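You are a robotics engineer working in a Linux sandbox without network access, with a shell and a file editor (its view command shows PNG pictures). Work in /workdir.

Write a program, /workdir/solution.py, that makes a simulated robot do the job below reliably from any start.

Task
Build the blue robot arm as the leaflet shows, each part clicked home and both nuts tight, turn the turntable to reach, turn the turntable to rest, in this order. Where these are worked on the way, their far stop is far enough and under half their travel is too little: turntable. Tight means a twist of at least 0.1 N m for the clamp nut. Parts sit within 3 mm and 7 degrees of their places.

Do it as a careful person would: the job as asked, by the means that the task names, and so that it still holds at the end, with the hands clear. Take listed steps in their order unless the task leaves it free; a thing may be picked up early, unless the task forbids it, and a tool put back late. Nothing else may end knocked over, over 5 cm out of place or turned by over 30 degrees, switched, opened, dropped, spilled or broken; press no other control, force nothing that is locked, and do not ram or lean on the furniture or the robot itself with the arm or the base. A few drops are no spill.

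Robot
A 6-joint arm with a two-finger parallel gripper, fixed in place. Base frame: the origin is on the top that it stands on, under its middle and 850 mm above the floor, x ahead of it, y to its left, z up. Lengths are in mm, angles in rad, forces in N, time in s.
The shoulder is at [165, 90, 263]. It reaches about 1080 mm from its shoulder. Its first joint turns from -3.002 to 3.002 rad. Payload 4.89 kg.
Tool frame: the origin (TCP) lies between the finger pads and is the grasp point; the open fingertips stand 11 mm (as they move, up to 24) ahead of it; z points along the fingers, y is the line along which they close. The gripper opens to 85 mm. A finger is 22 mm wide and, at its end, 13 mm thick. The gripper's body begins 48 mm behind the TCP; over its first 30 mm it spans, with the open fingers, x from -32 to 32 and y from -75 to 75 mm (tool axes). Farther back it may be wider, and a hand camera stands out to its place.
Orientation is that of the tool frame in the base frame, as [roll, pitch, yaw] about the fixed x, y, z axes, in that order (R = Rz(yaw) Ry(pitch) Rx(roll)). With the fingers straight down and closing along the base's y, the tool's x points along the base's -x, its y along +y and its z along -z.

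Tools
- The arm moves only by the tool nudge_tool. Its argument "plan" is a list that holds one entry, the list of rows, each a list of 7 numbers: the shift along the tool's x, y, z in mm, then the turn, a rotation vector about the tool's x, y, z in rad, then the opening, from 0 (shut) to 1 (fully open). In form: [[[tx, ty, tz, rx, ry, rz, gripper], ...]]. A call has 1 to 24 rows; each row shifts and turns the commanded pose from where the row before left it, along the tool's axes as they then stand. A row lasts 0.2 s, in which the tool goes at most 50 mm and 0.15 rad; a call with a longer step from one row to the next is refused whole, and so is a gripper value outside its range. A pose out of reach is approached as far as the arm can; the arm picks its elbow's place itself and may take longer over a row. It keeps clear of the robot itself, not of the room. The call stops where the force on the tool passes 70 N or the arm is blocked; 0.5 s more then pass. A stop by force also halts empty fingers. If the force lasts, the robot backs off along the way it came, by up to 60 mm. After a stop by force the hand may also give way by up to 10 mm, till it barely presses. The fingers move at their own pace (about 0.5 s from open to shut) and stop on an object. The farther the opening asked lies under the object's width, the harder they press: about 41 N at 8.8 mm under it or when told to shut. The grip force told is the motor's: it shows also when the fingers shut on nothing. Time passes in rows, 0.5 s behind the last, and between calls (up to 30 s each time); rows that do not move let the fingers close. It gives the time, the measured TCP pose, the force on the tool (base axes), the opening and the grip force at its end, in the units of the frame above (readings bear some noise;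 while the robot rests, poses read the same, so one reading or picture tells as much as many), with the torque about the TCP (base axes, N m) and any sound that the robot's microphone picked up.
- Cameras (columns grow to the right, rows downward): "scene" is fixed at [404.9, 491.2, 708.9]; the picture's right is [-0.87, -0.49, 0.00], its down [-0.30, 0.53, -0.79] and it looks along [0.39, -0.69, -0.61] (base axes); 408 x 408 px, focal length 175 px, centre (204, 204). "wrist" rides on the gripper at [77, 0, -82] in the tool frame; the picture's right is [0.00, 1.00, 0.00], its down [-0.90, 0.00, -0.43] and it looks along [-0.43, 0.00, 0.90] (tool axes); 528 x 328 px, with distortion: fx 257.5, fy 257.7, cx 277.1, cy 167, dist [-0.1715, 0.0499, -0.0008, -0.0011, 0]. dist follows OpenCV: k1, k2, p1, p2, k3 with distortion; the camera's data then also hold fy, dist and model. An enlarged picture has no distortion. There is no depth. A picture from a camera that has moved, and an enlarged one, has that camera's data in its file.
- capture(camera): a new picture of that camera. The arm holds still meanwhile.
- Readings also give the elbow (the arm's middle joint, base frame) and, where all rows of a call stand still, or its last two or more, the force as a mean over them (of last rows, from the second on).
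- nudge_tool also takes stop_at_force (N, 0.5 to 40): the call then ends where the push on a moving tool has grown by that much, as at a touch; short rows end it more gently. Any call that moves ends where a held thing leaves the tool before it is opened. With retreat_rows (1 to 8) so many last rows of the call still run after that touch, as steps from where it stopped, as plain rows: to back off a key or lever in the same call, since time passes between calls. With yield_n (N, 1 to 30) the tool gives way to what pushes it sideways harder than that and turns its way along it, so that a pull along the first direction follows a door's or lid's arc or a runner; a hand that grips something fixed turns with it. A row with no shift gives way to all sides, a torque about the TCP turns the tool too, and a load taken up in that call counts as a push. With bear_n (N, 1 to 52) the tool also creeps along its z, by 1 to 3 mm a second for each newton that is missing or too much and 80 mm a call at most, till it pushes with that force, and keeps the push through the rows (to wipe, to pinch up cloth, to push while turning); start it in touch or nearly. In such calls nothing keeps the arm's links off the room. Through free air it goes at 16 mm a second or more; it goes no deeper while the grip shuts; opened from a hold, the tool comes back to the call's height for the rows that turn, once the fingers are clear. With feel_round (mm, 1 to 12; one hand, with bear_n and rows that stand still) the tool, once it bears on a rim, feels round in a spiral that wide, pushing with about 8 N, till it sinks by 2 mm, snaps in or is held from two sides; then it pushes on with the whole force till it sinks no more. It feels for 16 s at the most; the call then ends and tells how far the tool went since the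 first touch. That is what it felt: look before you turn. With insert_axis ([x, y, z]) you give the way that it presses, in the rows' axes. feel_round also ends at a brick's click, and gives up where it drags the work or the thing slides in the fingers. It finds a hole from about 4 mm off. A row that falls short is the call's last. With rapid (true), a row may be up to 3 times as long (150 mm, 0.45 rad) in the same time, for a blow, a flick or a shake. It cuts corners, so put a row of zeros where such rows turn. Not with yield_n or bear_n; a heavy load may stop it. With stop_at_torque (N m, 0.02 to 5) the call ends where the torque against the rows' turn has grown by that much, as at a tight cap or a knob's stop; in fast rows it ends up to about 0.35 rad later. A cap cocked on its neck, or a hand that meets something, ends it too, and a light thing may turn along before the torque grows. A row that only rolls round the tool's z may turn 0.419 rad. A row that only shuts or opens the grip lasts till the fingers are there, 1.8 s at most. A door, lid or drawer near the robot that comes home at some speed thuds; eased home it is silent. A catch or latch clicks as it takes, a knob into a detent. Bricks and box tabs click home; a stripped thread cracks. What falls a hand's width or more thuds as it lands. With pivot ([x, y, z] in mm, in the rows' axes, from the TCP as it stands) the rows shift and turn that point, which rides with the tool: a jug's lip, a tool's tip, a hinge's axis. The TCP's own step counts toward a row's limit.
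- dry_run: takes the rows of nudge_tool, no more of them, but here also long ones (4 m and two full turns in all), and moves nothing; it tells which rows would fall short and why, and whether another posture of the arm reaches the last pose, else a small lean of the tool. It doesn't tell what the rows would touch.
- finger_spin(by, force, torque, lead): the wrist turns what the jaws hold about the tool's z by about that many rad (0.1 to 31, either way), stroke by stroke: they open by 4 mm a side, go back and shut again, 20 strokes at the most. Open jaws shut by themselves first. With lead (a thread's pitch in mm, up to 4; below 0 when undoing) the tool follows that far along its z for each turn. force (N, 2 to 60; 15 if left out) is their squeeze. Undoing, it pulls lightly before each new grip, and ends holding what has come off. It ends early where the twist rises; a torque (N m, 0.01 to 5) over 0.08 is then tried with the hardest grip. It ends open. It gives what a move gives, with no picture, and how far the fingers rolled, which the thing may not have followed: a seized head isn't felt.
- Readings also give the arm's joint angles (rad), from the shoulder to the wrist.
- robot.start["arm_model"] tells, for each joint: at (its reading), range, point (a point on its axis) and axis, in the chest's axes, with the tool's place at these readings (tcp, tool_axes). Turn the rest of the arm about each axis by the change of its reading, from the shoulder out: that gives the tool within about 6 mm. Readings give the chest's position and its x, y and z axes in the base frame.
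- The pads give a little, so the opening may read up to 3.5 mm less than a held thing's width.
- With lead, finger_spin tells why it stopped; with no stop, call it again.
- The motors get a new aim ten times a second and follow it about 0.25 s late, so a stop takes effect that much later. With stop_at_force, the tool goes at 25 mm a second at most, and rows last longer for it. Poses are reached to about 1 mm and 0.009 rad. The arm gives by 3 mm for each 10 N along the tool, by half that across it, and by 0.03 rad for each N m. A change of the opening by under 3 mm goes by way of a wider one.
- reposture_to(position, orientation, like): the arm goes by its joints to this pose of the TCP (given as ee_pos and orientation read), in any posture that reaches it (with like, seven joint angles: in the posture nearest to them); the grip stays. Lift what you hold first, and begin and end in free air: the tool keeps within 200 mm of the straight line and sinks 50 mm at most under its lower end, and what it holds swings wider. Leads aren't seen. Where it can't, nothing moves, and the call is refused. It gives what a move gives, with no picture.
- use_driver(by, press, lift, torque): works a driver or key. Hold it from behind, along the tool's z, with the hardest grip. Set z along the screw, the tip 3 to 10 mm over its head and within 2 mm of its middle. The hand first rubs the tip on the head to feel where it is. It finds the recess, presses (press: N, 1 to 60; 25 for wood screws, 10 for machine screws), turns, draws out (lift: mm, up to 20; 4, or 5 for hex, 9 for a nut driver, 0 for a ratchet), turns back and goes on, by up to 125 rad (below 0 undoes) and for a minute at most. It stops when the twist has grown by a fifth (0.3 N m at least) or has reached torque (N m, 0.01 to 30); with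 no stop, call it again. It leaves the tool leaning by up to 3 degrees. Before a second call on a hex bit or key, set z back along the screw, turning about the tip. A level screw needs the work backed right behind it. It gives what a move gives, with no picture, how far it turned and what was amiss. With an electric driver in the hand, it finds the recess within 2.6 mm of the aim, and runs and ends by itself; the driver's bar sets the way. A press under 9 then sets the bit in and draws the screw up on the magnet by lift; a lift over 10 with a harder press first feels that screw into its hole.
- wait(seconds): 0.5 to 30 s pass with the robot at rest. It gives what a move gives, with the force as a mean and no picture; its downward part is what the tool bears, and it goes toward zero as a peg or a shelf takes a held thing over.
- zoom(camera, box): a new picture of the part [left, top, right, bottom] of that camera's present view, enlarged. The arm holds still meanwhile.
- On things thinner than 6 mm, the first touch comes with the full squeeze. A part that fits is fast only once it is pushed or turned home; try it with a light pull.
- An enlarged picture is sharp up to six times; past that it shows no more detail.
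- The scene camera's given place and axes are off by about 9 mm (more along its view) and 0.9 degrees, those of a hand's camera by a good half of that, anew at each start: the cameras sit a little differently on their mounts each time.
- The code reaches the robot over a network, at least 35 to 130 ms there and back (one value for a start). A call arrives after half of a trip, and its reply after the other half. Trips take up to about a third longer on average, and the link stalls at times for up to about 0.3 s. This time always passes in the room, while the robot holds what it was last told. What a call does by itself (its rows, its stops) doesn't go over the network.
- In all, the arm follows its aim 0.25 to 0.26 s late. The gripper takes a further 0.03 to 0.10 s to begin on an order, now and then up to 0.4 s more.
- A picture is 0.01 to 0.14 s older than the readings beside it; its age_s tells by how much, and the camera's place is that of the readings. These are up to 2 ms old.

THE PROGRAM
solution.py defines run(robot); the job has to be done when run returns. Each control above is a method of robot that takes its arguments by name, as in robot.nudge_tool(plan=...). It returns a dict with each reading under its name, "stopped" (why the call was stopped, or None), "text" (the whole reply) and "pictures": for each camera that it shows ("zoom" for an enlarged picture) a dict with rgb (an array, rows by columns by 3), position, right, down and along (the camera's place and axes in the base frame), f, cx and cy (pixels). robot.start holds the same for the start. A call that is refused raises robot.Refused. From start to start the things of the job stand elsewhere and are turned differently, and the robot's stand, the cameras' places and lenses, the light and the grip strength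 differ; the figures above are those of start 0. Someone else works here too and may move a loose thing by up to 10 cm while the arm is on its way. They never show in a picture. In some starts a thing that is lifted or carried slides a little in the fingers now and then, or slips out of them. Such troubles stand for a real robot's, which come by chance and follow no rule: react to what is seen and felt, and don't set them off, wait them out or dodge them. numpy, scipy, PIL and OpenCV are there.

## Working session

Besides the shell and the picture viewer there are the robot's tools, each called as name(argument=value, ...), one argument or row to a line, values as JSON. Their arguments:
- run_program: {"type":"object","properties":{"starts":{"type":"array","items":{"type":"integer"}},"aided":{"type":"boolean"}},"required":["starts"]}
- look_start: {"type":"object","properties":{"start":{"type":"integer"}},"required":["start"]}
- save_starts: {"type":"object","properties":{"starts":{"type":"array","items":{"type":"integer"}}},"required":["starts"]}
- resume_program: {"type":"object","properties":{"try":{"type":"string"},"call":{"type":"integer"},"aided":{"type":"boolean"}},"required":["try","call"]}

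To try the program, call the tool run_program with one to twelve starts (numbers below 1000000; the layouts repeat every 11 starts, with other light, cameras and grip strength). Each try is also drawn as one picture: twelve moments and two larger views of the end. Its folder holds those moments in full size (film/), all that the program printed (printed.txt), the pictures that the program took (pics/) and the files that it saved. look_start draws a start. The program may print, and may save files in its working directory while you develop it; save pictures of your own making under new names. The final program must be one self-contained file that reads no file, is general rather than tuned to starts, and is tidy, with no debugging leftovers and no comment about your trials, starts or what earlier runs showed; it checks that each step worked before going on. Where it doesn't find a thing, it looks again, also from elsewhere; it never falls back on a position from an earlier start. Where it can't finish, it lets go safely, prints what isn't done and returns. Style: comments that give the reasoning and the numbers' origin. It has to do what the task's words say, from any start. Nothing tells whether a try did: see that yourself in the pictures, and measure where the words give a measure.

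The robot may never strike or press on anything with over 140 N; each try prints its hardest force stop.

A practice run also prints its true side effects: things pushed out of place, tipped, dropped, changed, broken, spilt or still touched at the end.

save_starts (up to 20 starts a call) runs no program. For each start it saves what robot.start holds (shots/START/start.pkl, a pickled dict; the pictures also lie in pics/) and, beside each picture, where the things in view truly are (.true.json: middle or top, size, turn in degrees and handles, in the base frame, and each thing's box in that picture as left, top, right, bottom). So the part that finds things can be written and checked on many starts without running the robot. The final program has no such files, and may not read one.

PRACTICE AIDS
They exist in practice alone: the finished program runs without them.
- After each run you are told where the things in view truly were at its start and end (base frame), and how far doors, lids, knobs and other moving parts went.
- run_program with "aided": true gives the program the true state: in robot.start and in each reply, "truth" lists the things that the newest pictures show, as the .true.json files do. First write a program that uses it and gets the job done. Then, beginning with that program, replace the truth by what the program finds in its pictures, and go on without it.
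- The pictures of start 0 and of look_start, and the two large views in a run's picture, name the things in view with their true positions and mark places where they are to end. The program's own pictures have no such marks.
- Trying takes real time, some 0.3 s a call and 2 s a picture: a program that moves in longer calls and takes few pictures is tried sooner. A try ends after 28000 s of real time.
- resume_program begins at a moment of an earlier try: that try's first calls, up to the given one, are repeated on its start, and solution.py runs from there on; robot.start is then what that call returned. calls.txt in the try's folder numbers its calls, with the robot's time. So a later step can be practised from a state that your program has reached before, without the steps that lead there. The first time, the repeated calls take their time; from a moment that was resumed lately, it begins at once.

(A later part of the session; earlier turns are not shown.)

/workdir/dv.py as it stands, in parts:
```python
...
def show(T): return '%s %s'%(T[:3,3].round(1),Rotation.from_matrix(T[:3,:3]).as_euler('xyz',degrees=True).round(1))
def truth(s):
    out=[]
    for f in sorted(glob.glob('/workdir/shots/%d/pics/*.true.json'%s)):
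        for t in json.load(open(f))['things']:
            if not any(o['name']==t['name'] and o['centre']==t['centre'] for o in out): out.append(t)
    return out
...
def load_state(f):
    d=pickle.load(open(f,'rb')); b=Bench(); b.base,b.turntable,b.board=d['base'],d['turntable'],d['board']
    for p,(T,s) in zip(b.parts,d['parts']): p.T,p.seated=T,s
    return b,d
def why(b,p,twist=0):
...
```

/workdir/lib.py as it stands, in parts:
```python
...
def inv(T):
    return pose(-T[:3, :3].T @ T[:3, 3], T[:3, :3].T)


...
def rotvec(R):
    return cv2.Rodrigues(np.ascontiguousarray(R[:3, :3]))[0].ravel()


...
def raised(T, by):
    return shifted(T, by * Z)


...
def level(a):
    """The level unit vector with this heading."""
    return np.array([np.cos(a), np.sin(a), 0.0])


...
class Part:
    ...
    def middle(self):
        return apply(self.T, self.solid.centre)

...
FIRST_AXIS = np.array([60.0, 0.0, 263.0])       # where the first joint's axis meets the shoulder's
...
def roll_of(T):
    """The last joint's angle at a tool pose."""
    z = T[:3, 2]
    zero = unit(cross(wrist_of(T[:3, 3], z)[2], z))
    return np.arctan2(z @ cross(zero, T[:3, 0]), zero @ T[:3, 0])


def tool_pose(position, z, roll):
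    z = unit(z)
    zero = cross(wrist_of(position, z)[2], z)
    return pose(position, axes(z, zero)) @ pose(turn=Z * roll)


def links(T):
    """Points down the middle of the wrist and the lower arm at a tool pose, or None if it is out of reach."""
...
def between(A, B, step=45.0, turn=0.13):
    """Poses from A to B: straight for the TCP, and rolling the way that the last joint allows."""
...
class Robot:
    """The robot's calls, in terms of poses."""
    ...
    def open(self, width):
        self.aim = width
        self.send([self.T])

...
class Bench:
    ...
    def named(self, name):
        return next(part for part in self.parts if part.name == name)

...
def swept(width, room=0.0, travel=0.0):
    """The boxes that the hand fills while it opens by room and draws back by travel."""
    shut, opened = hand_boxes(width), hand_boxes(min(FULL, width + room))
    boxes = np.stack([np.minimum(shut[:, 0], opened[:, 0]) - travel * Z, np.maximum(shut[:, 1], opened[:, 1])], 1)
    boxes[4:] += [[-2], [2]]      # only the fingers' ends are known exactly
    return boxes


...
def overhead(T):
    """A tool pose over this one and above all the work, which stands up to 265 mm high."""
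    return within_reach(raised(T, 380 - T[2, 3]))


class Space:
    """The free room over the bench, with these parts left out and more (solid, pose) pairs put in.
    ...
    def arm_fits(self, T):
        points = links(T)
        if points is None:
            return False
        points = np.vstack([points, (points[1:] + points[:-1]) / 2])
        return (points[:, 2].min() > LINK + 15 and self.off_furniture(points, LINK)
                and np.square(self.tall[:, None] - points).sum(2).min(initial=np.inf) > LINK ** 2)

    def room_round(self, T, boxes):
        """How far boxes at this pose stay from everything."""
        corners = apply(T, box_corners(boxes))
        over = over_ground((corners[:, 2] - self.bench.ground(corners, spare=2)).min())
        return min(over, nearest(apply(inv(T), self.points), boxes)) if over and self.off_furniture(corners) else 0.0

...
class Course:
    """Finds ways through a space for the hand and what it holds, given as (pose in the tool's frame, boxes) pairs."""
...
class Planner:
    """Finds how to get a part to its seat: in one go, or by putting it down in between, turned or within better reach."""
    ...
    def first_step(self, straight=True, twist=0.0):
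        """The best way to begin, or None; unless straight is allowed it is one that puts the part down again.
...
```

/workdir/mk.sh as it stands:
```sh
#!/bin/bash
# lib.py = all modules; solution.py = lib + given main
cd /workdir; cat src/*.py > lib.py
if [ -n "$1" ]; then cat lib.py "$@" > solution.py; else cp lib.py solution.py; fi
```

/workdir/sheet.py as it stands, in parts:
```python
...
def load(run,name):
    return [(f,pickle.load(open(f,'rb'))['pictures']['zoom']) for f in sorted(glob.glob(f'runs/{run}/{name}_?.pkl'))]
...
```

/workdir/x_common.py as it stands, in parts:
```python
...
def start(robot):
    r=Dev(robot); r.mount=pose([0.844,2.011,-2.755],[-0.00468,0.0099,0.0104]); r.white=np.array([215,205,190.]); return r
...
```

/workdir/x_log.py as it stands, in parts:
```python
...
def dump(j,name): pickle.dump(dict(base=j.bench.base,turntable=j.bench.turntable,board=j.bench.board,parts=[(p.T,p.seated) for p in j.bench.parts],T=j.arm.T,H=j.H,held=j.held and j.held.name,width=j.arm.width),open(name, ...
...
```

```bash
cd /workdir; sed -n 311,620p src/h_job.py; cat dv.py x_log.py
```

```text
        arm.open(min(FULL, opening))
        arm.move(within_reach(drawn_back(arm.T, back)), step=8)

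    def park(self, planner):
        """Puts the held part down on the board."""
        arm, part, width = self.arm, self.held, self.held.grasps.width[self.grip]
        for _ in range(3):
            H, place = self.H, planner.parking(self.grip, self.H)
            if place is None:
                raise Setback("there is no room to put it down")
            leaving, lying = place
            self.travel(raised(leaving @ inv(H), 20))
            self.regard(arm.look(apply(arm.T @ H, part.solid.centre), part.size))
            if np.all(np.less(gap(H, self.H, part.solid.centre), (2, 0.08))):
                break
        stands = apply(leaving, part.solid.corners)[:, 2].min() < BOARD[2] + 0.1       # else it has to fall a few mm
        arm.move(raised(arm.T, -24 if stands else -20), step=2.5, stop_at_force=3)
        # A part that is to topple needs room to do so between the fingers.
        topples = all(angle(leaving[2, :3], (lying @ S)[2, :3]) > 0.2 for S in part.symmetries)
        wide = topples and Space(self.bench, [part], arm.T[:3, 3]).clearance(arm.T, swept(width, 40, APPROACH)) > 3
        self.let_go(width + (40 if wide else ROOM), 2 * APPROACH if topples else APPROACH)
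        part.T = lying

    def insert(self, planner):
        """Brings the held part over its seat, lines it up by one picture of both, and puts it home."""
        arm, bench, part = self.arm, self.bench, self.held
        way_round, width = inv(planner.seat) @ planner.at_seat(self.grip)[0], part.grasps.width[self.grip]
        base = "only" if part.carrier == "base" else False

        def goal(height):
            return raised(bench.seat_of(part) @ way_round @ inv(self.H), height)

        for _ in range(4):
            self.travel(goal(part.depth + HOVER))
            aim = goal(0)
            view = arm.look(bench.seat_of(part)[:3, 3] + (part.depth + 10) * Z, max(110, part.size + 20))
            self.regard(view)
            lost = all(bench.track([view], base, reaches, [(part.solid, arm.T @ self.H)]) < FAIR for reaches in (CLOSELY, WIDELY))
            if lost:
                self.seek_base()
            if part.threaded and (np.hypot(*self.H[:2, 3]) > 1.3 or gap(self.H, inv(part.grasps.G[self.grip]))[0] > 3.5):
                raise Setback("it has slid too far in the fingers to be spun")
            if lost or np.any(np.greater(gap(aim, goal(0)), (3, 0.06))):
                if Space(bench, [part], goal(0)[:3, 3]).grip_cost(goal(0), width, TIGHT, part.depth + 3) == np.inf:
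                    raise Setback("as it is held now, the fingers would be in the way")
                continue
            arm.settle(goal(part.depth + 3), self.H[:3, 3], (0.35, 0.006))
            self.check_hold()
            if self.screw_on() if part.threaded else (self.press_home() or (self.height() < 3 and self.is_fast())):
                return self.leave_seated(part)
            arm.move(raised(arm.T, part.depth + 6 - self.height()), step=3, stop_at_force=10)
            self.check_hold()
        raise Setback("it did not go into its seat")

    def height(self):
        """Of the held part over its seat."""
        return (self.arm.T @ self.H)[2, 3] - self.bench.seat_of(self.held)[2, 3]

    def bear(self, force, **options):
        """Pushes straight down with this force."""
        self.arm.send([self.arm.T] * 3, bear_n=force, insert_axis=[float(v) for v in -self.arm.T[2, :3]], **options)
        self.check_hold()

    def press_home(self):
        """Lowers the held part to a touch, then feels it in and pushes till it clicks. Tells whether it is home."""
        arm, part = self.arm, self.held
        overhang = np.linalg.norm((self.bench.seat_of(part) - self.bench.turntable)[:2, 3]) > 60 and part.carrier != "base"
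        arm.has_heard("snap")
        touched = not arm.move(raised(arm.T, -self.height() - 5), step=1.5 if overhang else 2.5, stop_at_force=4)
        self.check_hold()
        # Out on the forearm, more than 12 N could tip the base, which weighs little more than that.
        for force in (6, 9, 12) if overhang else (10, 15, 22):
            if arm.has_heard("snap") or (not part.clicks and touched and self.height() < 2.5):
                return True
            if not touched or self.height() < -6:
                return False
            self.bear(force, feel_round=2)
        return arm.has_heard("snap") or (not part.clicks and self.height() < 2.5)

    def screw_on(self):
        """Sets the held nut on its stud and screws it tight; tells whether it found the stud."""
        arm = self.arm
        # The thread takes it 4.4 mm over the bar; on the stud's end it would stand 6.2 mm over it.
        touched = not arm.move(raised(arm.T, 1.5 - self.height()), step=1.5, stop_at_force=3)
        self.check_hold()
        if touched and self.height() > 5.6:
            self.bear(5, feel_round=2)
        if touched:
            self.tighten()
        return touched

    def tighten(self):
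        """Spins the held nut down its stud, clockwise from above, then turns it on with the hardest grip."""
        arm, nut, width = self.arm, self.held, self.held.grasps.width[self.grip]
        seated = pose(self.bench.seat_of(nut)[:3, 3] + nut.grasps.G[self.grip][2, 3] * Z, arm.T[:3, :3])
        nut.T, self.held = arm.T @ self.H, None       # from here on the fingers keep letting go of it

        def spin(by, force, torque):
            text = arm.call("finger_spin", by=by, force=force, torque=torque, lead=PITCH)["text"]
            arm.aim = width + 8                       # as the call leaves the fingers
            if "nothing" in text:
                self.let_go(width + ROOM)
                raise Setback("it fell off its stud")
            # The tool follows the thread even while the pads slip on the nut, and may creep aside.
            arm.move(raised(seated, max(0, arm.T[2, 3] - seated[2, 3])))
            return "rose to the torque" in text

        def stands_twist():
            arm.open(0)
            arm.send([arm.T @ pose(turn=0.025 * k * Z) for k in range(1, 25)], stop_at_torque=TIGHT_TWIST)
            stood = "torque" in (arm.stopped or "")
            arm.open(width + 8)
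            return stood

        # It runs freely for 6 turns, of which a call makes 2 or 3. On the bar the twist grows by 0.1 N m in 0.15 rad.
        # The pads slip at 0.006 N m for each newton of grip, so a weak grip gets it tight but never feels 0.2 N m.
        down = 0
        for _ in range(8):
            if spin(31, 15, 0.06):
                down += 1
                spin(6, 60, 0.2)
                if stands_twist():
                    return
                if down == 3:
                    self.doubts.append(f"the {nut.name} is down, but the pads slip on it under {TIGHT_TWIST} N m")
                    return
        self.let_go(width + ROOM)
        raise Setback("it did not come down its stud")

    # ------------------------------------------------------------ building

    def plan(self, part, straight=True):
        """A planner and its first step for a part; the step is None if there is no way."""
        planner = Planner(self.bench, part)
        steps = (planner.first_step(straight, twist) for twist in (0, 0.35, -0.35, 0.7, -0.7))
        return planner, next(filter(None, steps), None)

    def handle(self, part, straight=True):
        """Takes a part one step on: into its seat, if that is allowed and can be done in one go."""
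        views = self.locate(part)
        planner, step = self.plan(part, straight)
        if step is None:
            return self.make_room(part, planner)
        try:
            self.take(part, step, views)
            if self.held and step.straight:
                self.insert(planner)
            elif self.held:
                self.park(planner)
        except Setback as setback:
            if not isinstance(setback, Moved):
                part.grasps.spurn(step.g)
            raise

    def make_room(self, part, planner):
        """For a part that cannot be gripped where it lies: moves the loose part that is in the way, or else pushes
        the part itself into the open."""
        arm, bench = self.arm, self.bench
        skin = apply(part.T, part.solid.skin[::9])
        distance = {other: other.solid.distance(apply(inv(other.T), skin)).min()
                    for other in bench.loose() if other is not part and other.T is not None}
        near = sorted((other for other in distance if distance[other] < 40), key=distance.get)
        shove = None if near and Planner(bench, part, gone=near).first_step() else planner.shove()
        if shove is None:
            for other in near:
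                if self.plan(other, False)[1]:
                    return self.handle(other, False)
            shove = planner.shove()
        if shove is None:
            raise Setback("no grip on it was found")
        push, start, opening = shove
        self.travel(drawn_back(start, APPROACH), opening)
        if arm.move(start, step=4, stop_at_force=4):
            arm.move(shifted(start, push + 4 * unit(push)), step=4, stop_at_force=5)
            part.T = bench.tipped(part, shifted(part.T, (arm.T - start)[:3, 3] - 4 * unit(push)))
        arm.move(shifted(arm.T, -2 * unit(push)), drawn_back(arm.T, APPROACH), step=8)

    def next_part(self):
        """The part to handle next and whether it is to go into its seat. Before the arm rises and reaches out over
        the bench, the parts that would then be hard to get at are moved."""
        part, *later = self.bench.loose()
        if part.name == "upper arm":
            for other in later:
                if other.T is not None and not other.cleared and apply(inv(self.bench.base), other.middle)[1] > -150:
                    other.cleared = True
                    step = Planner(self.bench, other, self.bench.to_come(other), later[:later.index(other)] + [part]).first_step()
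                    if step is None or step.cost > AGAIN + 4:
                        return other, False
        return part, True

    def recover(self):
        """After a setback: gets the hand empty and free."""
        arm, part = self.arm, self.held
        if part:
            with contextlib.suppress(Setback):
                self.park(Planner(self.bench, part))
            if self.held:
                self.put_aside()
        elif arm.aim < arm.width - 3:
            arm.open(min(FULL, arm.width + TIGHT))

    def put_aside(self):
        """Sets the held part down as it hangs from the upright hand on the emptiest spot of the board, or, if there is
        no free way there, right where it is."""
        arm, part = self.arm, self.held
        with contextlib.suppress(Setback):
            self.travel(within_reach(tool_pose(Space(self.bench, [part]).spots(part)[0] + 150 * Z, -Z, roll_of(arm.T))))
        if self.held:
            corners = apply(arm.T @ self.H, part.solid.corners)
            arm.move(raised(arm.T, (self.bench.ground(corners) - corners[:, 2]).max() - 3), step=4, stop_at_force=3)
            self.let_go(arm.width + TIGHT)

    def build(self):
        """Puts the parts in, in order. The work is looked over at the end, and whenever something is heard to pop off."""
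        tries = collections.Counter()
        while self.bench.loose() or not insist(self.inspect):
            part, straight = self.next_part()
            tries[part] += 1
            if tries[part] > 14:
                raise Stuck(f"the {part.name} could not be put in")
            try:
                self.handle(part, straight)
            except Setback as setback:
                print(f"{part.name}: {setback}")
                self.recover()
            if self.arm.has_heard("pop"):
                insist(self.inspect)

    # ------------------------------------------------------------ the turntable

    def astride(self, turned, lean, side):
        """The tool pose with the fingers on either side of the forearm's beam, 12 mm down, at this turntable angle."""
        bench = self.bench
        beam = bench.base @ pose(turn=turned * Z) @ inv(bench.turntable) @ bench.named("forearm").T
        z = unit(np.tan(lean) * unit((bench.base[:3, 3] - FIRST_AXIS) * (1, 1, 0)) - Z)
        return pose(apply(beam, (-56, 0, 10)) - z * fingertip(22), axes(z, side * beam[:3, 0]))

    def turn_to(self, goal):
        """Leads the built arm round to one of its stops between loose fingers, which put no twist on its joints."""
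        arm, bench = self.arm, self.bench
        start, way = bench.turned, 1 if goal else -1
        for lean, side in itertools.product(np.arange(0, 0.6, 0.1), SIDES):
            poses = [self.astride(turned, lean, side) for turned in np.linspace(-0.25, REACH + 0.25, 14)]
            if (all(links(T) is not None and links(drawn_back(T, APPROACH)) is not None for T in poses)
                    and abs(np.diff([roll_of(T) for T in poses])).max() < 1):
                break
        else:
            raise Stuck("the forearm cannot be reached all the way round")
        self.travel(drawn_back(self.astride(start, lean, side), APPROACH), 22)
        if arm.move(self.astride(start, lean, side), step=3, stop_at_force=4):
            # The beam lags the fingers by about 0.07 rad. The last stretch goes at 3 mm a second, so as to touch gently.
            near = goal - way * 0.08
            if way * (near - start) > 0:
                arm.follow([self.astride(a, lean, side) for a in np.linspace(start, near, 2 + int(abs(near - start) / 0.04))], stop_at_force=7)
            else:
                near = start
            if not arm.stopped:
                arm.follow([self.astride(a, lean, side) for a in np.arange(near, goal + way * 0.2, way * 0.007)], stop_at_force=4)
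            arm.move(self.astride(goal, lean, side), step=2)
            bench.set_stand(bench.base, bench.base @ pose(turn=goal * Z))
        arm.move(drawn_back(arm.T, APPROACH), step=8)
        self.look_at_work((-60, 0, 120), 300, 380)
        return abs(bench.turned - goal) < 0.05

    def do(self):
        self.find_base()
        self.bring_base_near()
        self.find_board()
        self.find_parts()
        self.build()
        self.reached = any(insist(self.turn_to, REACH) for _ in range(3))
        self.rested = any(insist(self.turn_to, 0) for _ in range(3))

    def finish(self):
        """Leaves the hand empty, open and clear of the work, and tells what is not done."""
        if self.held:
            self.put_aside()
        if self.bench.base is not None:
            with contextlib.suppress(Setback):
                self.visit(apply(self.bench.base, (-220, -220, 0)), 420)
        undone = ([f"the {part.name} is not in" for part in self.bench.loose()] + self.doubts
                  + ["the turntable was not turned to REACH"] * (not self.reached)
                  + ["the turntable was not turned back to REST"] * (not self.rested))
        print("Not done: " + "; ".join(undone) + "." if undone else "The arm is built, and was turned to REACH and back to REST.")


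def run(robot):
    job = Job(robot)
    try:
        job.do()
    except (Stuck, Setback, robot.Refused) as trouble:
        print(f"Giving up: {trouble}.")
    job.finish()
import pickle,json,glob,time,sys
exec(open('/workdir/lib.py').read())
np.set_printoptions(suppress=True,precision=2,linewidth=200)
def show(T): return '%s %s'%(T[:3,3].round(1),Rotation.from_matrix(T[:3,:3]).as_euler('xyz',degrees=True).round(1))
def truth(s):
    out=[]
    for f in sorted(glob.glob('/workdir/shots/%d/pics/*.true.json'%s)):
        for t in json.load(open(f))['things']:
            if not any(o['name']==t['name'] and o['centre']==t['centre'] for o in out): out.append(t)
    return out
def mkview(d,mount,white):
    v=View(dict(rgb=d['rgb'],f=d['f'],cx=d['centre'][0]+.5,cy=d['centre'][1]+.5,position=d['told'][:3,3],along=d['told'][:3,2],right=d['told'][:3,0]),mount,white)
    v.hand=hand_solid(d['width']),d['T']; v.kind=d.get('kind'); return v
def overlay(view,items,zoom=1):
    im=(255*np.clip(view.rgb[...,::-1]*.85,0,1)**.6).astype(np.uint8).copy()
    im=cv2.resize(im,None,fx=zoom,fy=zoom)
    for solid,T in items:
        e=Edges(solid,T,view,1,[],500)
        if len(e.points):
            for p,s in zip(view.project(apply(T,e.points))[0],e.support(T)): cv2.circle(im,tuple(int(k) for k in ((p+.5)*zoom-.5)*16),12,(0,255,255) if s>.3 else (255,0,255),-1,cv2.LINE_AA,4)
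    return im
def montage(ims,cols,name='m.png'):
    ims=list(ims)
    while len(ims)%cols: ims.append(ims[0]*0)
    cv2.imwrite(name,np.vstack([np.hstack(ims[i:i+cols]) for i in range(0,len(ims),cols)]))

import re,os
from PIL import Image
class Run:
    """views of a run, by time"""
    def __init__(s,r,st):
        s.d=glob.glob('/workdir/runs/%03d_start%d'%(r,st))[0]; s.log=open(s.d+'/log.txt').read().split('\n')
        l=[x for x in s.log if 'calibrated True' in x][0]; n=[float(v) for v in re.findall(r'-?\d+\.?\d*',l.split('True')[1])]
        s.base=pose(n[:3],np.radians(n[5])*Z); s.mount=pose(n[6:9],np.array(n[9:12])/1000)
        s.calls=[(int(a.split()[0]),float(a.split()[1])) for a in open(s.d+'/calls.txt') if 'zoom' in a and a.split()[0].isdigit()]
        s.files=sorted(glob.glob(s.d+'/pics/*_zoom.png'),key=lambda f:int(os.path.basename(f).split('_')[0]))
        s.white=white_of(np.array(Image.open(s.files[1]).convert('RGB')))
    def view(s,i,width=85):
        f=s.files[i]; d=json.load(open(f[:-3]+'json')); d['rgb']=np.array(Image.open(f).convert('RGB'))
        v=View(d,s.mount,s.white); v.hand=hand_solid(width),v.told@inv(CAMERA); return v
    def before(s,t,n=2,width=85):
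        k=[i for i,c in enumerate(s.calls) if c[1]<=t+0.6][-n:]
        return [s.view(i,width) for i in k]
    def examines(s):
        cur=None
        for l in s.log:
            if '==' in l: cur=l.split('==')[1].split('  ')[0].replace('ASIDE','').split(' rt')[0].strip()
            if ' examine ' in l:
                n=[float(v) for v in re.findall(r'-?\d+\.?\d*',l.split('moved')[0])]
                yield cur,n[0],n[1],pose(n[2:5],Rotation.from_euler('xyz',n[5:8],degrees=True).as_matrix())
def load_state(f):
    d=pickle.load(open(f,'rb')); b=Bench(); b.base,b.turntable,b.board=d['base'],d['turntable'],d['board']
    for p,(T,s) in zip(b.parts,d['parts']): p.T,p.seated=T,s
    return b,d
def why(b,p,twist=0):
    pl=Planner(b,p); gr=p.grasps; cnt=collections.Counter(); sp=pl.here
    bounds=gr.slant(p.T,STEEPEST)+gr.hold
    for s,g in zip(*np.nonzero(np.isfinite(bounds))):
        if gr.own_cost(g)==np.inf: continue
        T=p.T@p.symmetries[s]@gr.G[g]; w=gr.width[g]; bx=swept(w,TIGHT,APPROACH); c=apply(T,box_corners(bx))
        if links(T) is None or links(drawn_back(T,APPROACH)) is None or links(raised(T,35)) is None: k='reach'
        elif (c[:,2]-b.ground(c,2)).min()<=1.2: k='ground'
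        elif not sp.off_furniture(c): k='furn hand'
        elif nearest(apply(inv(T),sp.points),bx[:4])<1.5: k='fingers'
        elif nearest(apply(inv(T),sp.points),bx)<1.5: k='body'
        elif not sp.arm_fits(T): k='arm'
        elif sp.grip_cost(T,w,TIGHT,35)==np.inf: k='lift'
        else: k='ok'
        cnt[w,k]+=1
    print(dict(cnt))


# ======== dev logging
import time,pickle,os,traceback
np.set_printoptions(suppress=True,precision=1,linewidth=250)
LOGF=open('log.txt','w',buffering=1); T00=time.time(); JOB=[None]; NV=[0]; NOW=[0]; DRIFT=[0]; GF=[0]
def L(*a): print('%4.0f'%(NOW[0]),*a,file=LOGF)
def show(T): return '%s%s'%(T[:3,3],Rotation.from_matrix(T[:3,:3]).as_euler('xyz',degrees=True))
def wrapm(cls,name,before=None,after=None):
    f=getattr(cls,name)
    def g(self,*a,**k):
        c=before(self,*a,**k) if before else None
        r=f(self,*a,**k)
        if after: after(self,r,c,*a,**k)
        return r
    setattr(cls,name,g)
def overlay(view,items,tag):
    im=(255*np.clip(view.rgb[...,::-1]*.85,0,1)**.6).astype(np.uint8).copy()
    for solid,T in items:
        e=Edges(solid,T,view,1,[i for i in items if i[0] is not solid],500)
        if len(e.points):
            for p,s in zip(view.project(apply(T,e.points))[0],e.support(T)): cv2.circle(im,tuple(int(k) for k in p*16),12,(0,255,255) if s>.3 else (255,0,255),-1,cv2.LINE_AA,4)
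    NV[0]+=1; cv2.putText(im,'%d %s'%(NV[0],tag),(3,14),0,.5,(0,0,255),1); cv2.imwrite('o%03d.jpg'%NV[0],im); return 'o%d'%NV[0]
STD=('time','ee_pos','orientation','wrist_force','ft_torque','width','grasp_force','joint angles','elbow',"joints allow a turn about the tool's z of",'chest position','chest axes')
def a_call(s,r,c,name,**k):
    extra=[l[:110].replace('the force on the tool changed by as much as was asked','force').split('; the commanded')[0] for l in r['text'].split('\n') if l.split(':')[0] not in STD and l and not l.startswith('mean force')]
    j=JOB[0]; NOW[0]=r['time']; GF[0]=r['grasp_force']
    if name=='wait': DRIFT[0]=gap(c,s.T)[0]
    if extra or 'bear_n' in k:
        L('    ',name[:6],{a:b for a,b in k.items() if a in('bear_n','stop_at_force')},('h=%.1f'%j.height() if j.held else s.T[:3,3]),'F',s.force,'w%.1f'%s.width,extra)
wrapm(Robot,'call',before=lambda s,*a,**k:s.T,after=a_call)
wrapm(Job,'calibrate',after=lambda s,r,c,*a:L('calibrated',r,show(s.bench.base),s.arm.mount[:3,3],rotvec(s.arm.mount)*1000))
wrapm(Job,'handle',before=lambda s,p,straight=True:L('==',p.name,'' if straight else 'ASIDE','rt %.0f cpu %.0f'%(time.time()-T00,time.process_time())))
wrapm(Bench,'search',after=lambda s,r,c,parts,views,*a:L('  search',len(views),{p.name[:9]:round(float(v),2) for p,v in r.items()}))
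wrapm(Bench,'examine',before=lambda s,p,v:p.T,after=lambda s,r,c,p,v:L('  examine %.2f'%r[1],show(r[0]),'moved %.1f %.2f'%gap(c,r[0],p.solid.centre),[overlay(w,[(p.solid,r[0])],p.name) for w in v]))
wrapm(Bench,'track',before=lambda s,*a,**k:s.turntable,after=lambda s,r,c,v,*a,**k:L('  track %.2f'%r,show(inv(c)@s.turntable),'angle %.1f'%np.degrees(s.turned),[overlay(w,list(zip(s.built(),(s.base,s.turntable)))+([(JOB[0].held.solid,JOB[0].arm.T@JOB[0].H)] if JOB[0].held else []),'track') for w in v]))
def a_sits(s,r,c,p,v,*a):
    seat=s.seat_of(p); bl=s.things(but=[p]); T,sup=fit(p.solid,seat,v,(2,1),bl,(.5,.5,.1,.01,.01,.01)); F,o=fit(p.solid,seat,v,(5,2.5,1),bl,(2,2,3,.1,.1,.1))
    L('  sits',p.name,r>=FAIR,'%.2f %.2f'%(sup,o),show(inv(seat)@F),[overlay(w,[(p.solid,T)],'sits') for w in v] if r<FAINT or len(v)==1 else '')
wrapm(Bench,'in_seat',after=a_sits)
def b_take(s,p,st,v):
    gr=p.grasps; G=gr.G[st.g]; T=st.T@G; w=gr.width[st.g]
    L('  take w%.1f+%d tip%s dir%s lean %.0f roll %.1f cost %.1f'%(w,st.room,apply(G,Z*fingertip(w)).round(0),G[:3,2]+0,np.degrees(angle(T[:3,2],-Z)),roll_of(T),st.cost),'seat' if st.straight else 'PARK','twist %.2f'%st.twist if st.twist else '')
wrapm(Job,'take',before=b_take,after=lambda s,r,c,p,st,v:L('  holds w%.1f %.0fN'%(s.arm.width,GF[0]),show(s.H@p.grasps.G[st.g])))
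def a_regard(s,r,c,view):
    p=s.held; sup=lambda H:borne_out([Edges(p.solid,s.arm.T@H,view,1,(),400)],s.arm.T@H)
    pads=pose(Z*(fingertip(s.arm.width)-4)); D=inv(pads)@s.H@inv(c)@pads
    L('  regard %.2f %.2f drift %.1f'%(sup(c),sup(s.H),DRIFT[0]),show(D),'SLIP' if max(np.divide(gap(D,np.eye(4)),(1.5,.06)))>1 else '')
wrapm(Job,'regard',before=lambda s,v:s.H,after=a_regard)
wrapm(Planner,'parking',after=lambda s,r,c,g,H:L('  parking',*([show(T) for T in r] if r else ['NONE'])))
wrapm(Planner,'shove',after=lambda s,r,c:L('  shove',r and (show(r[1]),r[0],r[2])))
wrapm(Job,'seek_base',before=lambda s:s.bench.base,after=lambda s,r,c:L('  SOUGHT BASE',show(inv(c)@s.bench.base)))
wrapm(Job,'is_fast',after=lambda s,r,c:r and L('  FAST'))
wrapm(Job,'press_home',after=lambda s,r,c:L('  home',r,show(inv(s.bench.seat_of(s.held))@s.arm.T@s.H)))
wrapm(Job,'turn_to',after=lambda s,r,c,g:L('turned',r,'%.1f'%np.degrees(s.bench.turned)))
def dump(j,name): pickle.dump(dict(base=j.bench.base,turntable=j.bench.turntable,board=j.bench.board,parts=[(p.T,p.seated) for p in j.bench.parts],T=j.arm.T,H=j.H,held=j.held and j.held.name,width=j.arm.width),open(name,'wb'))
_init=Setback.__init__
def _si(s,*a): _init(s,*a); L('  SETBACK',*a); dump(JOB[0],'state%04d.pkl'%NOW[0])
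Setback.__init__=_si
def run(robot):
    job=JOB[0]=Job(robot)
    try: job.do()
    except (Stuck,Setback,robot.Refused) as t: print('Giving up',t); L('GIVING UP',traceback.format_exc())
    except Exception: print('CRASH',traceback.format_exc()[-600:]); L('CRASH',traceback.format_exc()); return
    job.finish(); L('END rt %.0f cpu %.0f'%(time.time()-T00,time.process_time()))
```

```bash
cd /workdir; cut -c1-200 runs/030_start58/log.txt | sed -n 1,45p; echo ......; cut -c1-200 runs/030_start59/log.txt | sed -n 1,30p; cat t34.py
```

```text
  42 calibrated True [ 759.4 -469.4    0. ][  0.   0. -45.] [-1.7 -0.7  5.1] [ 3.4 -5.9 -6.1]
  78   search 9 {'battery p': 0.37, 'control b': 0.43, 'shoulder ': 0.45, 'clamp bar': 0.64, 'left clam': 0.62, 'right cla': 0.57, 'upper arm': 0.53, 'elbow ser': 0.45, 'servo cli': 0.65, 'forearm': 0
  78 == battery pack  rt 410 cpu 108
 116   examine 0.45 [ 566.2 -658.3    8. ][ -0.   -0.1 131.5] moved 0.1 0.01 ['o1', 'o2']
 116   search 2 {'battery p': 0.45}
 116   take w29.7+12 tip[ 4.  0. 15.] dir[ 0.3  0.  -1. ] lean 15 roll 2.9 cost 1.4 seat 
 142   holds w30.1 29N [-0.3  0.  -0.4][ 0. -0.  0.]
 144   SETBACK it slipped out of the fingers
 144 == battery pack  rt 499 cpu 122
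 144   SETBACK no free way was found
 144   SETBACK no free way was found
 144   SETBACK no free way was found
 144   SETBACK no free way was found
 144   SETBACK the camera cannot be brought there
 144 == battery pack  rt 506 cpu 125
 144   SETBACK no free way was found
 144   SETBACK no free way was found
 144   SETBACK no free way was found
 144   SETBACK no free way was found
 144   SETBACK the camera cannot be brought there
 144 == battery pack  rt 509 cpu 128
 144   SETBACK no free way was found
 144   SETBACK no free way was found
 144   SETBACK no free way was found
 144   SETBACK no free way was found
 144   SETBACK the camera cannot be brought there
 144 == battery pack  rt 513 cpu 132
 144   SETBACK no free way was found
 144   SETBACK no free way was found
 144   SETBACK no free way was found
 144   SETBACK no free way was found
 144   SETBACK the camera cannot be brought there
 144 == battery pack  rt 516 cpu 135
 144   SETBACK no free way was found
 144   SETBACK no free way was found
 144   SETBACK no free way was found
 144   SETBACK no free way was found
 144   SETBACK the camera cannot be brought there
 144 == battery pack  rt 520 cpu 138
 144   SETBACK no free way was found
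 144   SETBACK no free way was found
 144   SETBACK no free way was found
 144   SETBACK no free way was found
 144   SETBACK the camera cannot be brought there
 144 == battery pack  rt 524 cpu 143
......
  38 calibrated True [869.6 204.9   0. ][0. 0. 0.] [-2.5 -3.8  0.4] [-9.4 -8.6 -1.7]
  74   search 9 {'battery p': 0.39, 'control b': 0.48, 'shoulder ': 0.38, 'clamp bar': 0.61, 'left clam': 0.53, 'right cla': 0.44, 'upper arm': 0.48, 'elbow ser': 0.43, 'servo cli': 0.55, 'forearm': 0
  74 == battery pack  rt 244 cpu 50
 117   examine 0.37 [1052.3  -48.9    0.1][  0.2   0.  -67.7] moved 0.2 0.01 ['o1', 'o2']
 117   search 2 {'battery p': 0.37}
 117   take w51.7+12 tip[ 0. -0. 11.] dir[ 0.   0.5 -0.9] lean 30 roll -0.6 cost 7.7 PARK 
 140   SETBACK it no longer lies where it did
 140 == battery pack  rt 332 cpu 69
 151   examine 0.00 [1052.1  -48.    23.8][-178.7   -0.3  -68.7] moved 2.1 3.12 ['o3', 'o4']
 151   search 2 {'battery p': 0.41}
 151   examine 0.40 [1118.9  -57.4    0. ][  0.    0.  -67.4] moved 0.0 0.00 ['o5', 'o6']
 176   examine 0.44 [1119.1  -57.3    0.1][ -0.   -0.1 -68.6] moved 0.3 0.02 ['o7', 'o8']
 176   search 2 {'battery p': 0.44}
 176   shove None
 176   shove None
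 176   SETBACK no grip on it was found
 176 == battery pack  rt 460 cpu 116
 222   examine 0.43 [1119.2  -57.6    0.1][ -0.3  -0.1 -68. ] moved 0.3 0.01 ['o9', 'o10']
 222   search 2 {'battery p': 0.43}
 222   shove None
 222   shove None
 222   SETBACK no grip on it was found
 222 == battery pack  rt 559 cpu 152
 269   examine 0.44 [1118.9  -57.3    0.1][  0.2   0.1 -68.3] moved 0.4 0.01 ['o11', 'o12']
 269   search 2 {'battery p': 0.44}
 269   shove None
 269   shove None
 269   SETBACK no grip on it was found
 269 == battery pack  rt 625 cpu 182
 316   examine 0.43 [1119.1  -57.4    0.1][ -0.3  -0.  -68.5] moved 0.3 0.01 ['o13', 'o14']
from dv import *
for f in ('1151','1198'):
    b,d=load_state('runs/029_start46/state%s.pkl'%f); p=b.named(d['held']); T=d['T']; H=d['H']
    sp=Space(b,[p],T[:3,3]); bodies=[(np.eye(4),swept(round(d['width']))),(H,p.solid.boxes)]
    def room(T): return [round(float(sp.room_round(T@H,bx)),1) for H,bx in bodies], sp.arm_fits(T)
    print(show(T),T[:3,2],'base frame',show(inv(b.base)@T),room(T))
    front, inward = -b.base[:3, 1], unit((FIRST_AXIS - T[:3, 3]) * (1, 1, 0))
    for away in (np.zeros(3), -80 * T[:3, 2], 100 * front + 30 * Z, 200 * front + 30 * Z, 100 * inward + 30 * Z,30 * Z - 100 * inward):
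        out=within_reach(shifted(T,away)); top=within_reach(raised(out,max(0,320-out[2,3])))
        print(away,[min(room(Q)[0])*room(Q)[1] for Q in between(T,out,25,.15)],[min(room(Q)[0])*room(Q)[1] for Q in between(out,top,25,.15)])
```

```bash
cd /workdir; cat > t40.py <<'E'
from dv import *
import sys
for f in sys.argv[1:]:
    b,d=load_state(f); T=d['T']; H=d['H']; p=d['held'] and b.named(d['held'])
    sp=Space(b,[p],T[:3,3]); bodies=[(np.eye(4),swept(round(d['width'])))]+([(H,p.solid.boxes)] if p else [])
    def room(T): return [round(float(sp.room_round(T@H,bx)),1) for H,bx in bodies], sp.arm_fits(T)
    print(f,show(T),T[:3,2],'roll',roll_of(T),'width',d['width'],'base frame',show(inv(b.base)@T),room(T), 'links',links(T) is not None)
    print([(q.name,q.middle.round()) for q in b.parts if q.T is not None and np.linalg.norm(q.middle-T[:3,3])<120])
    c=Course(sp,bodies)
    print([ (round(c.room(Q),1)) for Q in between(T,overhead(T),25,.15)])
E
ls runs/030_start58/*.pkl runs/030_start51/*.pkl | head; python t40.py runs/030_start58/state0143.pkl runs/030_start51/state0135.pkl; cut -c1-200 runs/030_start51/log.txt | sed -n 1,22p; tail -5 runs/030_start58/calls.txt | cut -c1-300
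```

```text
runs/030_start51/state0135.pkl
runs/030_start51/state1124.pkl
runs/030_start58/state0143.pkl
runs/030_start58/state0143.pkl [ 653.3 -575.5   78.6] [-179.4   15.5  -44.8] [-0.18  0.2  -0.96] roll 3.003893832881527 width 0.0 base frame [  -0.1 -150.1   78.6] [-179.4   15.5    0.1] ([20.0], False) links False
[('battery pack', array([ 653., -576.,   19.])), ('control board', array([ 594., -583.,   18.])), ('green claw finger', array([ 664., -539.,   13.]))]
[0.0, 0.0, 0.0, 0.0, 0.0, 0.0, 0.0, 0.0, 0.0, 0.0, np.float32(20.0), np.float32(20.0), np.float32(20.0)]
runs/030_start51/state0135.pkl [618.6 -95.8  78.5] [ 179.    15.2 -100.4] [ 0.03  0.26 -0.96] roll -1.9212469596088328 width 30.1 base frame [-214.  -310.    78.5] [179.   15.2 -96.9] ([20.0, 20.0], np.True_) links True
[('battery pack', array([619., -89.,  18.])), ('servo clip', array([555., -46.,  21.])), ('forearm', array([719., -85.,  27.]))]
[np.float32(20.0), np.float32(20.0), np.float32(20.0), np.float32(20.0), np.float32(20.0), np.float32(20.0), np.float32(20.0), np.float32(20.0), np.float32(20.0), np.float32(20.0), np.float32(20.0), np.float32(20.0), np.float32(20.0)]
  38 calibrated True [851.  200.6   0. ][ 0.   0.  -3.5] [-1.7  1.  -1.4] [-1.2 -1.2  4.7]
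  74   search 9 {'battery p': 0.34, 'control b': 0.43, 'shoulder ': 0.41, 'clamp bar': 0.63, 'left clam': 0.61, 'right cla': 0.57, 'upper arm': 0.47, 'elbow ser': 0.45, 'servo cli': 0.62, 'forearm': 0
  74 == battery pack  rt 507 cpu 153
 110   examine 0.39 [619.4 -86.3   7.1][  0.2 -15.6  79.9] moved 0.4 0.00 ['o1', 'o2']
 110   search 2 {'battery p': 0.39}
 110   take w29.7+12 tip[-0.  0. 14.] dir[ 0.  0. -1.] lean 16 roll -1.9 cost 0.9 seat 
 136   holds w30.1 26N [0.4 0.  0.2][ 0.  -0.4  0. ]
 136   SETBACK no free way was found
 136   parking [610.3   4.6   8. ][0. 0. 0.] [610.3   4.6   8. ][0. 0. 0.]
 151   regard 0.19 0.43 drift 0.2 [-0.8  0.1 -0.5][-0.6  1.   0.6] 
 154      nudge_ {'stop_at_force': 3} h=-1.0 F [-0.4  0.4  0.8] w30.1 ['stopped in row 10: force']
 156 == battery pack  rt 618 cpu 175
 164   examine 0.42 [610.2   4.2   8.1][ 0.2 -0.1  0.7] moved 0.4 0.01 ['o3', 'o4']
 164   search 2 {'battery p': 0.41}
 164   take w29.7+12 tip[-0.  0. 14.] dir[ 0.  0. -1.] lean 0 roll -0.3 cost 2.2 seat 
 183   holds w30.0 26N [0.3 0.  0.3][ 0. -0.  0.]
 192   regard 0.23 0.26 drift 1.5 [-0.1 -0.3 -0. ][ 0.  -0.5  0.1] 
 192   track 0.39 [0.2 0.4 0. ][ 0.   0.  -0.2] angle 0.0 ['o5']
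 199      nudge_ {'stop_at_force': 4} h=5.7 F [-0.5  0.3 -1.2] w30.0 ['stopped in row 5: force']
 203      nudge_ {'bear_n': 10} h=0.2 F [-1.8 -0.5  1.1] w30.0 ['the tool went since the first touch: [0.3, -0.1, -4.6]', 'heard: snap', 'stopped in row 3: it sank and bears again, or is held from two
 203   home True [-0.4  0.4  0.2][ 0.2  0.5 -0.2]
 207   sits battery pack True 0.45 0.50 [ 0.9  0.  -1.1][0.2 1.4 0.2] ['o6']
71 137.8 s nudge_tool
72 139.6 s nudge_tool
73 140.6 s nudge_tool
74 142.0 s nudge_tool
75 143.8 s nudge_tool
```

```bash
cd /workdir; cat > t41.py <<'E'
from dv import *
b,d=load_state('runs/030_start59/state0176.pkl'); p=b.parts[0]
print(show(inv(b.board)@p.T),show(inv(b.base)@p.T),show(b.board),show(b.base))
why(b,p)
gr=p.grasps
for tw in (0,.35,-.35,.7,-.7):
    print(tw,Planner(b,p).first_step(True,tw))
# reach table: for distance, least lean
for dist in (900,950,1000,1030,1060,1090,1120,1150):
    ok=[round(l,2) for l in np.arange(0,1.5,.05) if links(tool_pose(FIRST_AXIS*(1,1,0)+dist*X+25*Z,np.tan(l)*X-Z,0)) is not None]
    fit_=[l for l in ok if Space(b).arm_fits(tool_pose(FIRST_AXIS*(1,1,0)+dist*level(-.2)+25*Z,np.tan(l)*level(-.2)-Z,0))]
    print(dist,ok[:1],ok[-1:],fit_[:1],fit_[-1:])
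E
python t41.py; cat t14.py | head -60
```

```text
[408.6 -62.1   0.1] [ -0.   -0.1 -68.6] [ 249.4 -262.3    0.1] [ -0.   -0.1 -68.6] [710.5   4.8   0. ] [ 0.  0. -0.] [869.6 204.9   0. ] [0. 0. 0.]
{(np.float64(29.7), 'reach'): 806, (np.float64(51.7), 'reach'): 566}
0 None
0.35 None
-0.35 None
0.7 None
-0.7 None
900 [np.float64(0.0)] [np.float64(0.6)] [np.float64(0.0)] [np.float64(0.6)]
950 [np.float64(0.15)] [np.float64(0.6)] [np.float64(0.15)] [np.float64(0.6)]
1000 [np.float64(0.4)] [np.float64(0.6)] [np.float64(0.4)] [np.float64(0.6)]
1030 [np.float64(0.6)] [np.float64(0.6)] [np.float64(0.6)] [np.float64(0.6)]
1060 [] [] [] []
1090 [] [] [] []
1120 [] [] [] []
1150 [] [] [] []
exec(open('dv.py').read())
# Monte Carlo: parts at random places; usage t14.py seed seconds [names]
rng=np.random.default_rng(int(sys.argv[1])); T_END=time.time()+float(sys.argv[2]); names=sys.argv[3:]
b=Bench(); stat=collections.defaultdict(lambda:np.zeros(4,int))
def scene(s,k):
    b.base,b.board,Ts=pickle.load(open('scene%d.pkl'%s,'rb'))
    if s==6: b.base=shifted(b.base,[-43,-10,0])
    b.turntable=b.base
    for i,(p,T) in enumerate(zip(b.parts,Ts)):
        p.T=T@pose(turn=Z*heading(T[2,:2])) if p.threaded else T; p.seated=i<k
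        if T[2,2]<-.7 and p.name!='clamp bar': p.T=b.tipped(p,T@about(p.solid.centre,np.pi*X))
        if p.seated: p.T=b.seat_of(p)
while time.time()<T_END:
    s=rng.integers(11); k=rng.integers(14); p=b.parts[k]
    if names and not any(n in p.name for n in names): continue
    scene(s,k)
    R0=max(p.rests,key=lambda R:R[2]@p.T[2,:3])
    at=apply(b.base,(rng.uniform(-540,220),rng.uniform(-325,-70),0))
    if np.hypot(*(at-FIRST_AXIS)[:2])>1000: continue
    T=b.tipped(p,b.laid(p,pose(turn=Z*rng.uniform(0,7))[:3,:3]@R0,at)); pts=apply(T,p.solid.skin[::5])
    q=apply(inv(b.base),pts)
    if np.any((abs(q[:,0]-16)<118)&(q[:,1]>-68)): continue
    if any(o is not p and o.solid.distance(apply(inv(o.T),pts)).min()<8 for o in b.parts): continue
    if Solid(SOLIDS['parts board'].pieces[1:]).distance(apply(inv(b.board),pts)).min()<3: continue
    p.T=T@pose(turn=Z*heading(T[2,:2])) if p.threaded and abs(T[2,2])<.99 else T
    pl=Planner(b,p); st=pl.first_step(); kind=0 if st and st.straight else 1
    if st is None:
        kind=2
        for tw in (.35,-.35,.7,-.7): st=st or pl.first_step(twist=tw)
    if st is None:
        kind=3; near=min(o.solid.distance(apply(inv(o.T),pts)).min() for o in b.parts if o is not p and not o.seated) if k<13 else 999
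        print('NO PLAN',s,p.name,apply(inv(b.base),p.middle).round(0),'tilt %.0f'%np.degrees(angle(T[2,:3],R0[2])),'near %.0f'%near,'r %.0f'%np.hypot(*(at-FIRST_AXIS)[:2]),flush=True)
        pickle.dump((s,k,p.T),open('mc/%d_%d_%d.pkl'%(s,k,rng.integers(1e5)),'wb'))
    stat[p.name][kind]+=1
for p in b.parts: print(p.name,stat[p.name],end='; ')
```

```bash
cd /workdir; cat t24.py; echo; cat t37.py; python - <<'E'
from dv import *
for s in range(11):
    tr=truth(s)
    print(s,[(t['name'][:7],int(np.hypot(t['centre'][0]-60,t['centre'][1]))) for t in tr if np.hypot(t['centre'][0]-60,t['centre'][1])>880][:12])
E
```

```text
src=open('t22.py').read().split('cache=')[0]; exec(src)
# Monte Carlo: parts dropped on or by the base plate; usage seed seconds [names]
rng=np.random.default_rng(int(sys.argv[1])); T_END=time.time()+float(sys.argv[2]); names=sys.argv[3:]
stat=collections.defaultdict(lambda:np.zeros(4,int)); os.makedirs('mc2',exist_ok=True)
def plan(p):
    pl=Planner(b,p)
    return pl,next(filter(None,(pl.first_step(True,t) for t in (0,.35,-.35,.7,-.7))),None)
def fix(p,T): return T@pose(turn=Z*heading(T[2,:2])) if p.threaded and abs(T[2,2])<.99 else T
def solve(p):
    for n in range(4):
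        pl,st=plan(p)
        if st: return min(n,2)
        sh=pl.shove()
        if sh is None: return 3
        p.T=fix(p,b.tipped(p,shifted(p.T,sh[0])))
    return 3
while time.time()<T_END:
    s=rng.integers(11); k=rng.integers(14); p=b.parts[k]
    if names and not any(n in p.name for n in names): continue
    scene(s,k)
    w=np.array(p.steadiness)**2; R0=p.rests[rng.choice(len(w),p=w/w.sum())]
    at=apply(b.base,(rng.uniform(-130,140),rng.uniform(-85,60),0))
    if b.ground(at)>20: continue
    T=b.tipped(p,b.laid(p,pose(turn=Z*rng.uniform(0,7))[:3,:3]@R0,at)); pts=apply(T,p.solid.skin[::3])
    if pts[:,2].min()>12 or any(so.distance(apply(inv(P),pts[pts[:,2]>11])).min(initial=9)<0.5 for so,P in b.things([p])): continue
    p.T=T=fix(p,T); t0=time.time(); kind=solve(p)
    if kind==3 or time.time()-t0>60:
        print('NO PLAN' if kind==3 else 'slow',s,p.name,apply(inv(b.base)@T,p.solid.centre).round(0),'->',apply(inv(b.base),p.middle).round(0),'%.0fs'%(time.time()-t0),flush=True)
        pickle.dump((s,k,T),open('mc2/%d_%d_%d.pkl'%(s,k,rng.integers(1e5)),'wb'))
    stat[p.name][kind]+=1
for p in b.parts: print(p.name,stat[p.name],end='; ')

src=open('t22.py').read().split('cache=')[0]; exec(src)
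# Monte Carlo: late parts lying under or near the overhang: plan, way in, way out. usage seed seconds
rng=np.random.default_rng(int(sys.argv[1])); T_END=time.time()+float(sys.argv[2])
stat=collections.Counter(); os.makedirs('mc3',exist_ok=True)
def plan(p):
    pl=Planner(b,p)
    return pl,next(filter(None,(pl.first_step(True,t) for t in (0,.35,-.35,.7,-.7))),None)
def solve(p):
    log=[]; gr=p.grasps; gr.hold=gr.hold0.copy() if hasattr(gr,'hold0') else gr.hold; gr.hold0=gr.hold.copy(); gr.failures[:]=0
    sp=Space(b); S=next((S for far in (210,315) if (S:=sp.stance(p.middle,far,(0,1.5,-1.5),(0,.45,-.45))) is not None),None)
    if S is None: return ['no look']
    home=tool_pose(apply(b.base,(-200,-240,350)),-Z,0)
    if Course(Space(b,[],S[:3,3]),[(np.eye(4),swept(FULL))]).way(home,S) is None: log.append('no way to look')
    for n in range(8):
        pl,st=plan(p)
        if not st:
            sh=pl.shove()
            if sh is None: return log+['NO PLAN']
            if Course(Space(b,[],S[:3,3]),[(np.eye(4),swept(sh[2]))]).way(S,drawn_back(sh[1],APPROACH)) is None: return log+['NO WAY TO SHOVE']
            p.T=b.tipped(p,shifted(p.T,sh[0])); log.append('shove'); continue
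        G,w=gr.G[st.g],gr.width[st.g]; o=round(min(85,w+st.room))
        if Course(Space(b,[],S[:3,3]),[(np.eye(4),swept(o))]).way(S,drawn_back(st.T@G,APPROACH)) is None: log.append('no way in'); gr.spurn(st.g); continue
        if st.twist: p.T=st.T; log.append('twist'); continue
        start=raised(st.T@G,LIFT); H=inv(G)
        if st.straight: goal=raised(pl.at_seat(st.g)[0]@G,p.depth+HOVER)
        else:
            pk=pl.parking(st.g,H)
            goal=raised(pk[0]@G,20) if pk else home
        if Course(Space(b,[p],start[:3,3]),[(np.eye(4),swept(round(w))),(H,p.solid.boxes)]).way(start,goal) is None: log.append('no way out'); gr.spurn(st.g); continue
        return log+['ok']
    return log+['GAVE UP']
while time.time()<T_END:
    s=rng.integers(11); k=rng.integers(10,14); p=b.parts[k]; scene(s,k)
    w=np.array(p.steadiness)**2; R0=p.rests[0] if rng.random()<.6 else p.rests[rng.choice(len(w),p=w/w.sum())]
    at=apply(b.base,(rng.uniform(-290,-60),rng.uniform(-100,50),0))
    if b.ground(at)>20: continue
    T=b.tipped(p,b.laid(p,pose(turn=Z*rng.uniform(0,7))[:3,:3]@R0,at)); pts=apply(T,p.solid.skin[::3])
    if pts[:,2].min()>12 or any(so.distance(apply(inv(P),pts[pts[:,2]>11])).min(initial=9)<0.5 for so,P in b.things([p])): continue
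    p.T=T; t0=time.time(); log=solve(p); stat[log[-1],len(log)>1]+=1
    if log!=['ok']:
        print(s,p.name,apply(inv(b.base)@T,p.solid.centre).round(0),log,'%.0fs'%(time.time()-t0),flush=True)
        if log[-1]!='ok': pickle.dump((s,k,T),open('mc3/%d_%d_%d.pkl'%(s,k,rng.integers(1e5)),'wb'))
print(stat)
0 [('control', 936), ('clamp n', 1014)]
1 [('clamp b', 1043), ('control', 910)]
2 []
3 [('claw pl', 1049), ('claw fi', 939)]
4 [('battery', 993), ('claw pl', 964), ('claw fi', 914)]
5 [('clamp b', 970)]
6 [('robot a', 922), ('clamp n', 887), ('turntab', 908)]
7 [('control', 906)]
8 [('battery', 902), ('clamp n', 940), ('claw pl', 1015)]
9 [('control', 979), ('claw fi', 935)]
10 []
```

```bash
cd /workdir; cat x_body.py; python - <<'E'
from dv import *
d=pickle.load(open('body.pkl','rb')); print(type(d),len(d)); print(d[:3] if isinstance(d,list) else list(d.items())[:3])
s=pickle.load(open('shots/4/start.pkl','rb')); print(s['arm_model'])
E
```

```text
def run(robot):
    import pickle,re
    arm=Robot(robot); out=[]
    for hd,z,lean,roll in itertools.product((-1.4,-0.7,0,0.7,1.3),(20,130,300),(-0.4,0,0.5),(0,1.6,-1.6,2.9)):
        Ds=np.arange(360,139,-11.)
        poses=[tool_pose(FIRST_AXIS*(1,1,0)+D*level(hd)+z*Z,np.tan(lean)*level(hd)-Z,roll) for D in Ds]
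        pre=between(arm.T,poses[0],4000,1.3)[:-1][:3]
        rows,last=[],arm.T
        for T in pre+poses:
            s=inv(last)@T; rows.append([*map(float,s[:3,3]),*map(float,rotvec(s)),1.0]); last=T
        try: text=robot.dry_run(plan=[rows])['text']
        except robot.Refused as e: text='REFUSED %s'%e
        out.append((hd,z,lean,roll,len(pre),poses,text))
    pickle.dump(out,open('body.pkl','wb'))
    print(out[0][-1][:600])
<class 'tuple'> 4Traceback (most recent call last):
  File "<stdin>", line 2, in <module>
AttributeError: 'tuple' object has no attribute 'items'
```

View /workdir/start0/pics/000_scene.png

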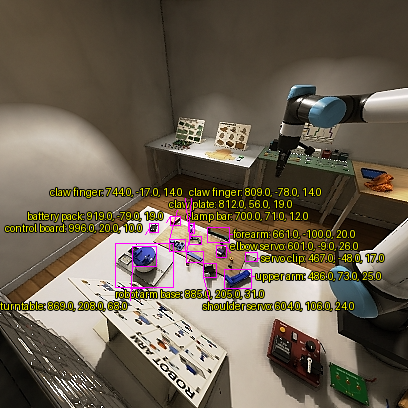

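```bash
cd /workdir; cat > x_far.py <<'E'


def run(robot):
    import pickle,re
    arm=Robot(robot); out=[]
    for hd,D in itertools.product((-1.1,-0.5,-0.05,0.25),(800,950,1030,1060,1090,1120)):
        first={800:.3,950:.3,1030:.6,1060:.7,1090:.8,1120:.9}[D]
        leans=np.linspace(first,1.5,19)
        poses=[tool_pose(FIRST_AXIS*(1,1,0)+D*level(hd)+25*Z,np.sin(l)*level(hd)-np.cos(l)*Z,0) for l in leans]
        pre=[raised(poses[0],100)]
        rows,last=[],arm.T
        for T in pre+poses:
            s=inv(last)@T; rows.append([*map(float,s[:3,3]),*map(float,rotvec(s)),1.0]); last=T
        try: text=robot.dry_run(plan=[rows])['text']
        except robot.Refused as e: text='REFUSED %s'%e
        out.append((hd,D,leans,poses,text))
    pickle.dump(out,open('far.pkl','wb'))
    print(out[2][-1][:900])
E
./mk.sh x_far.py
```

```text
(no output)
```

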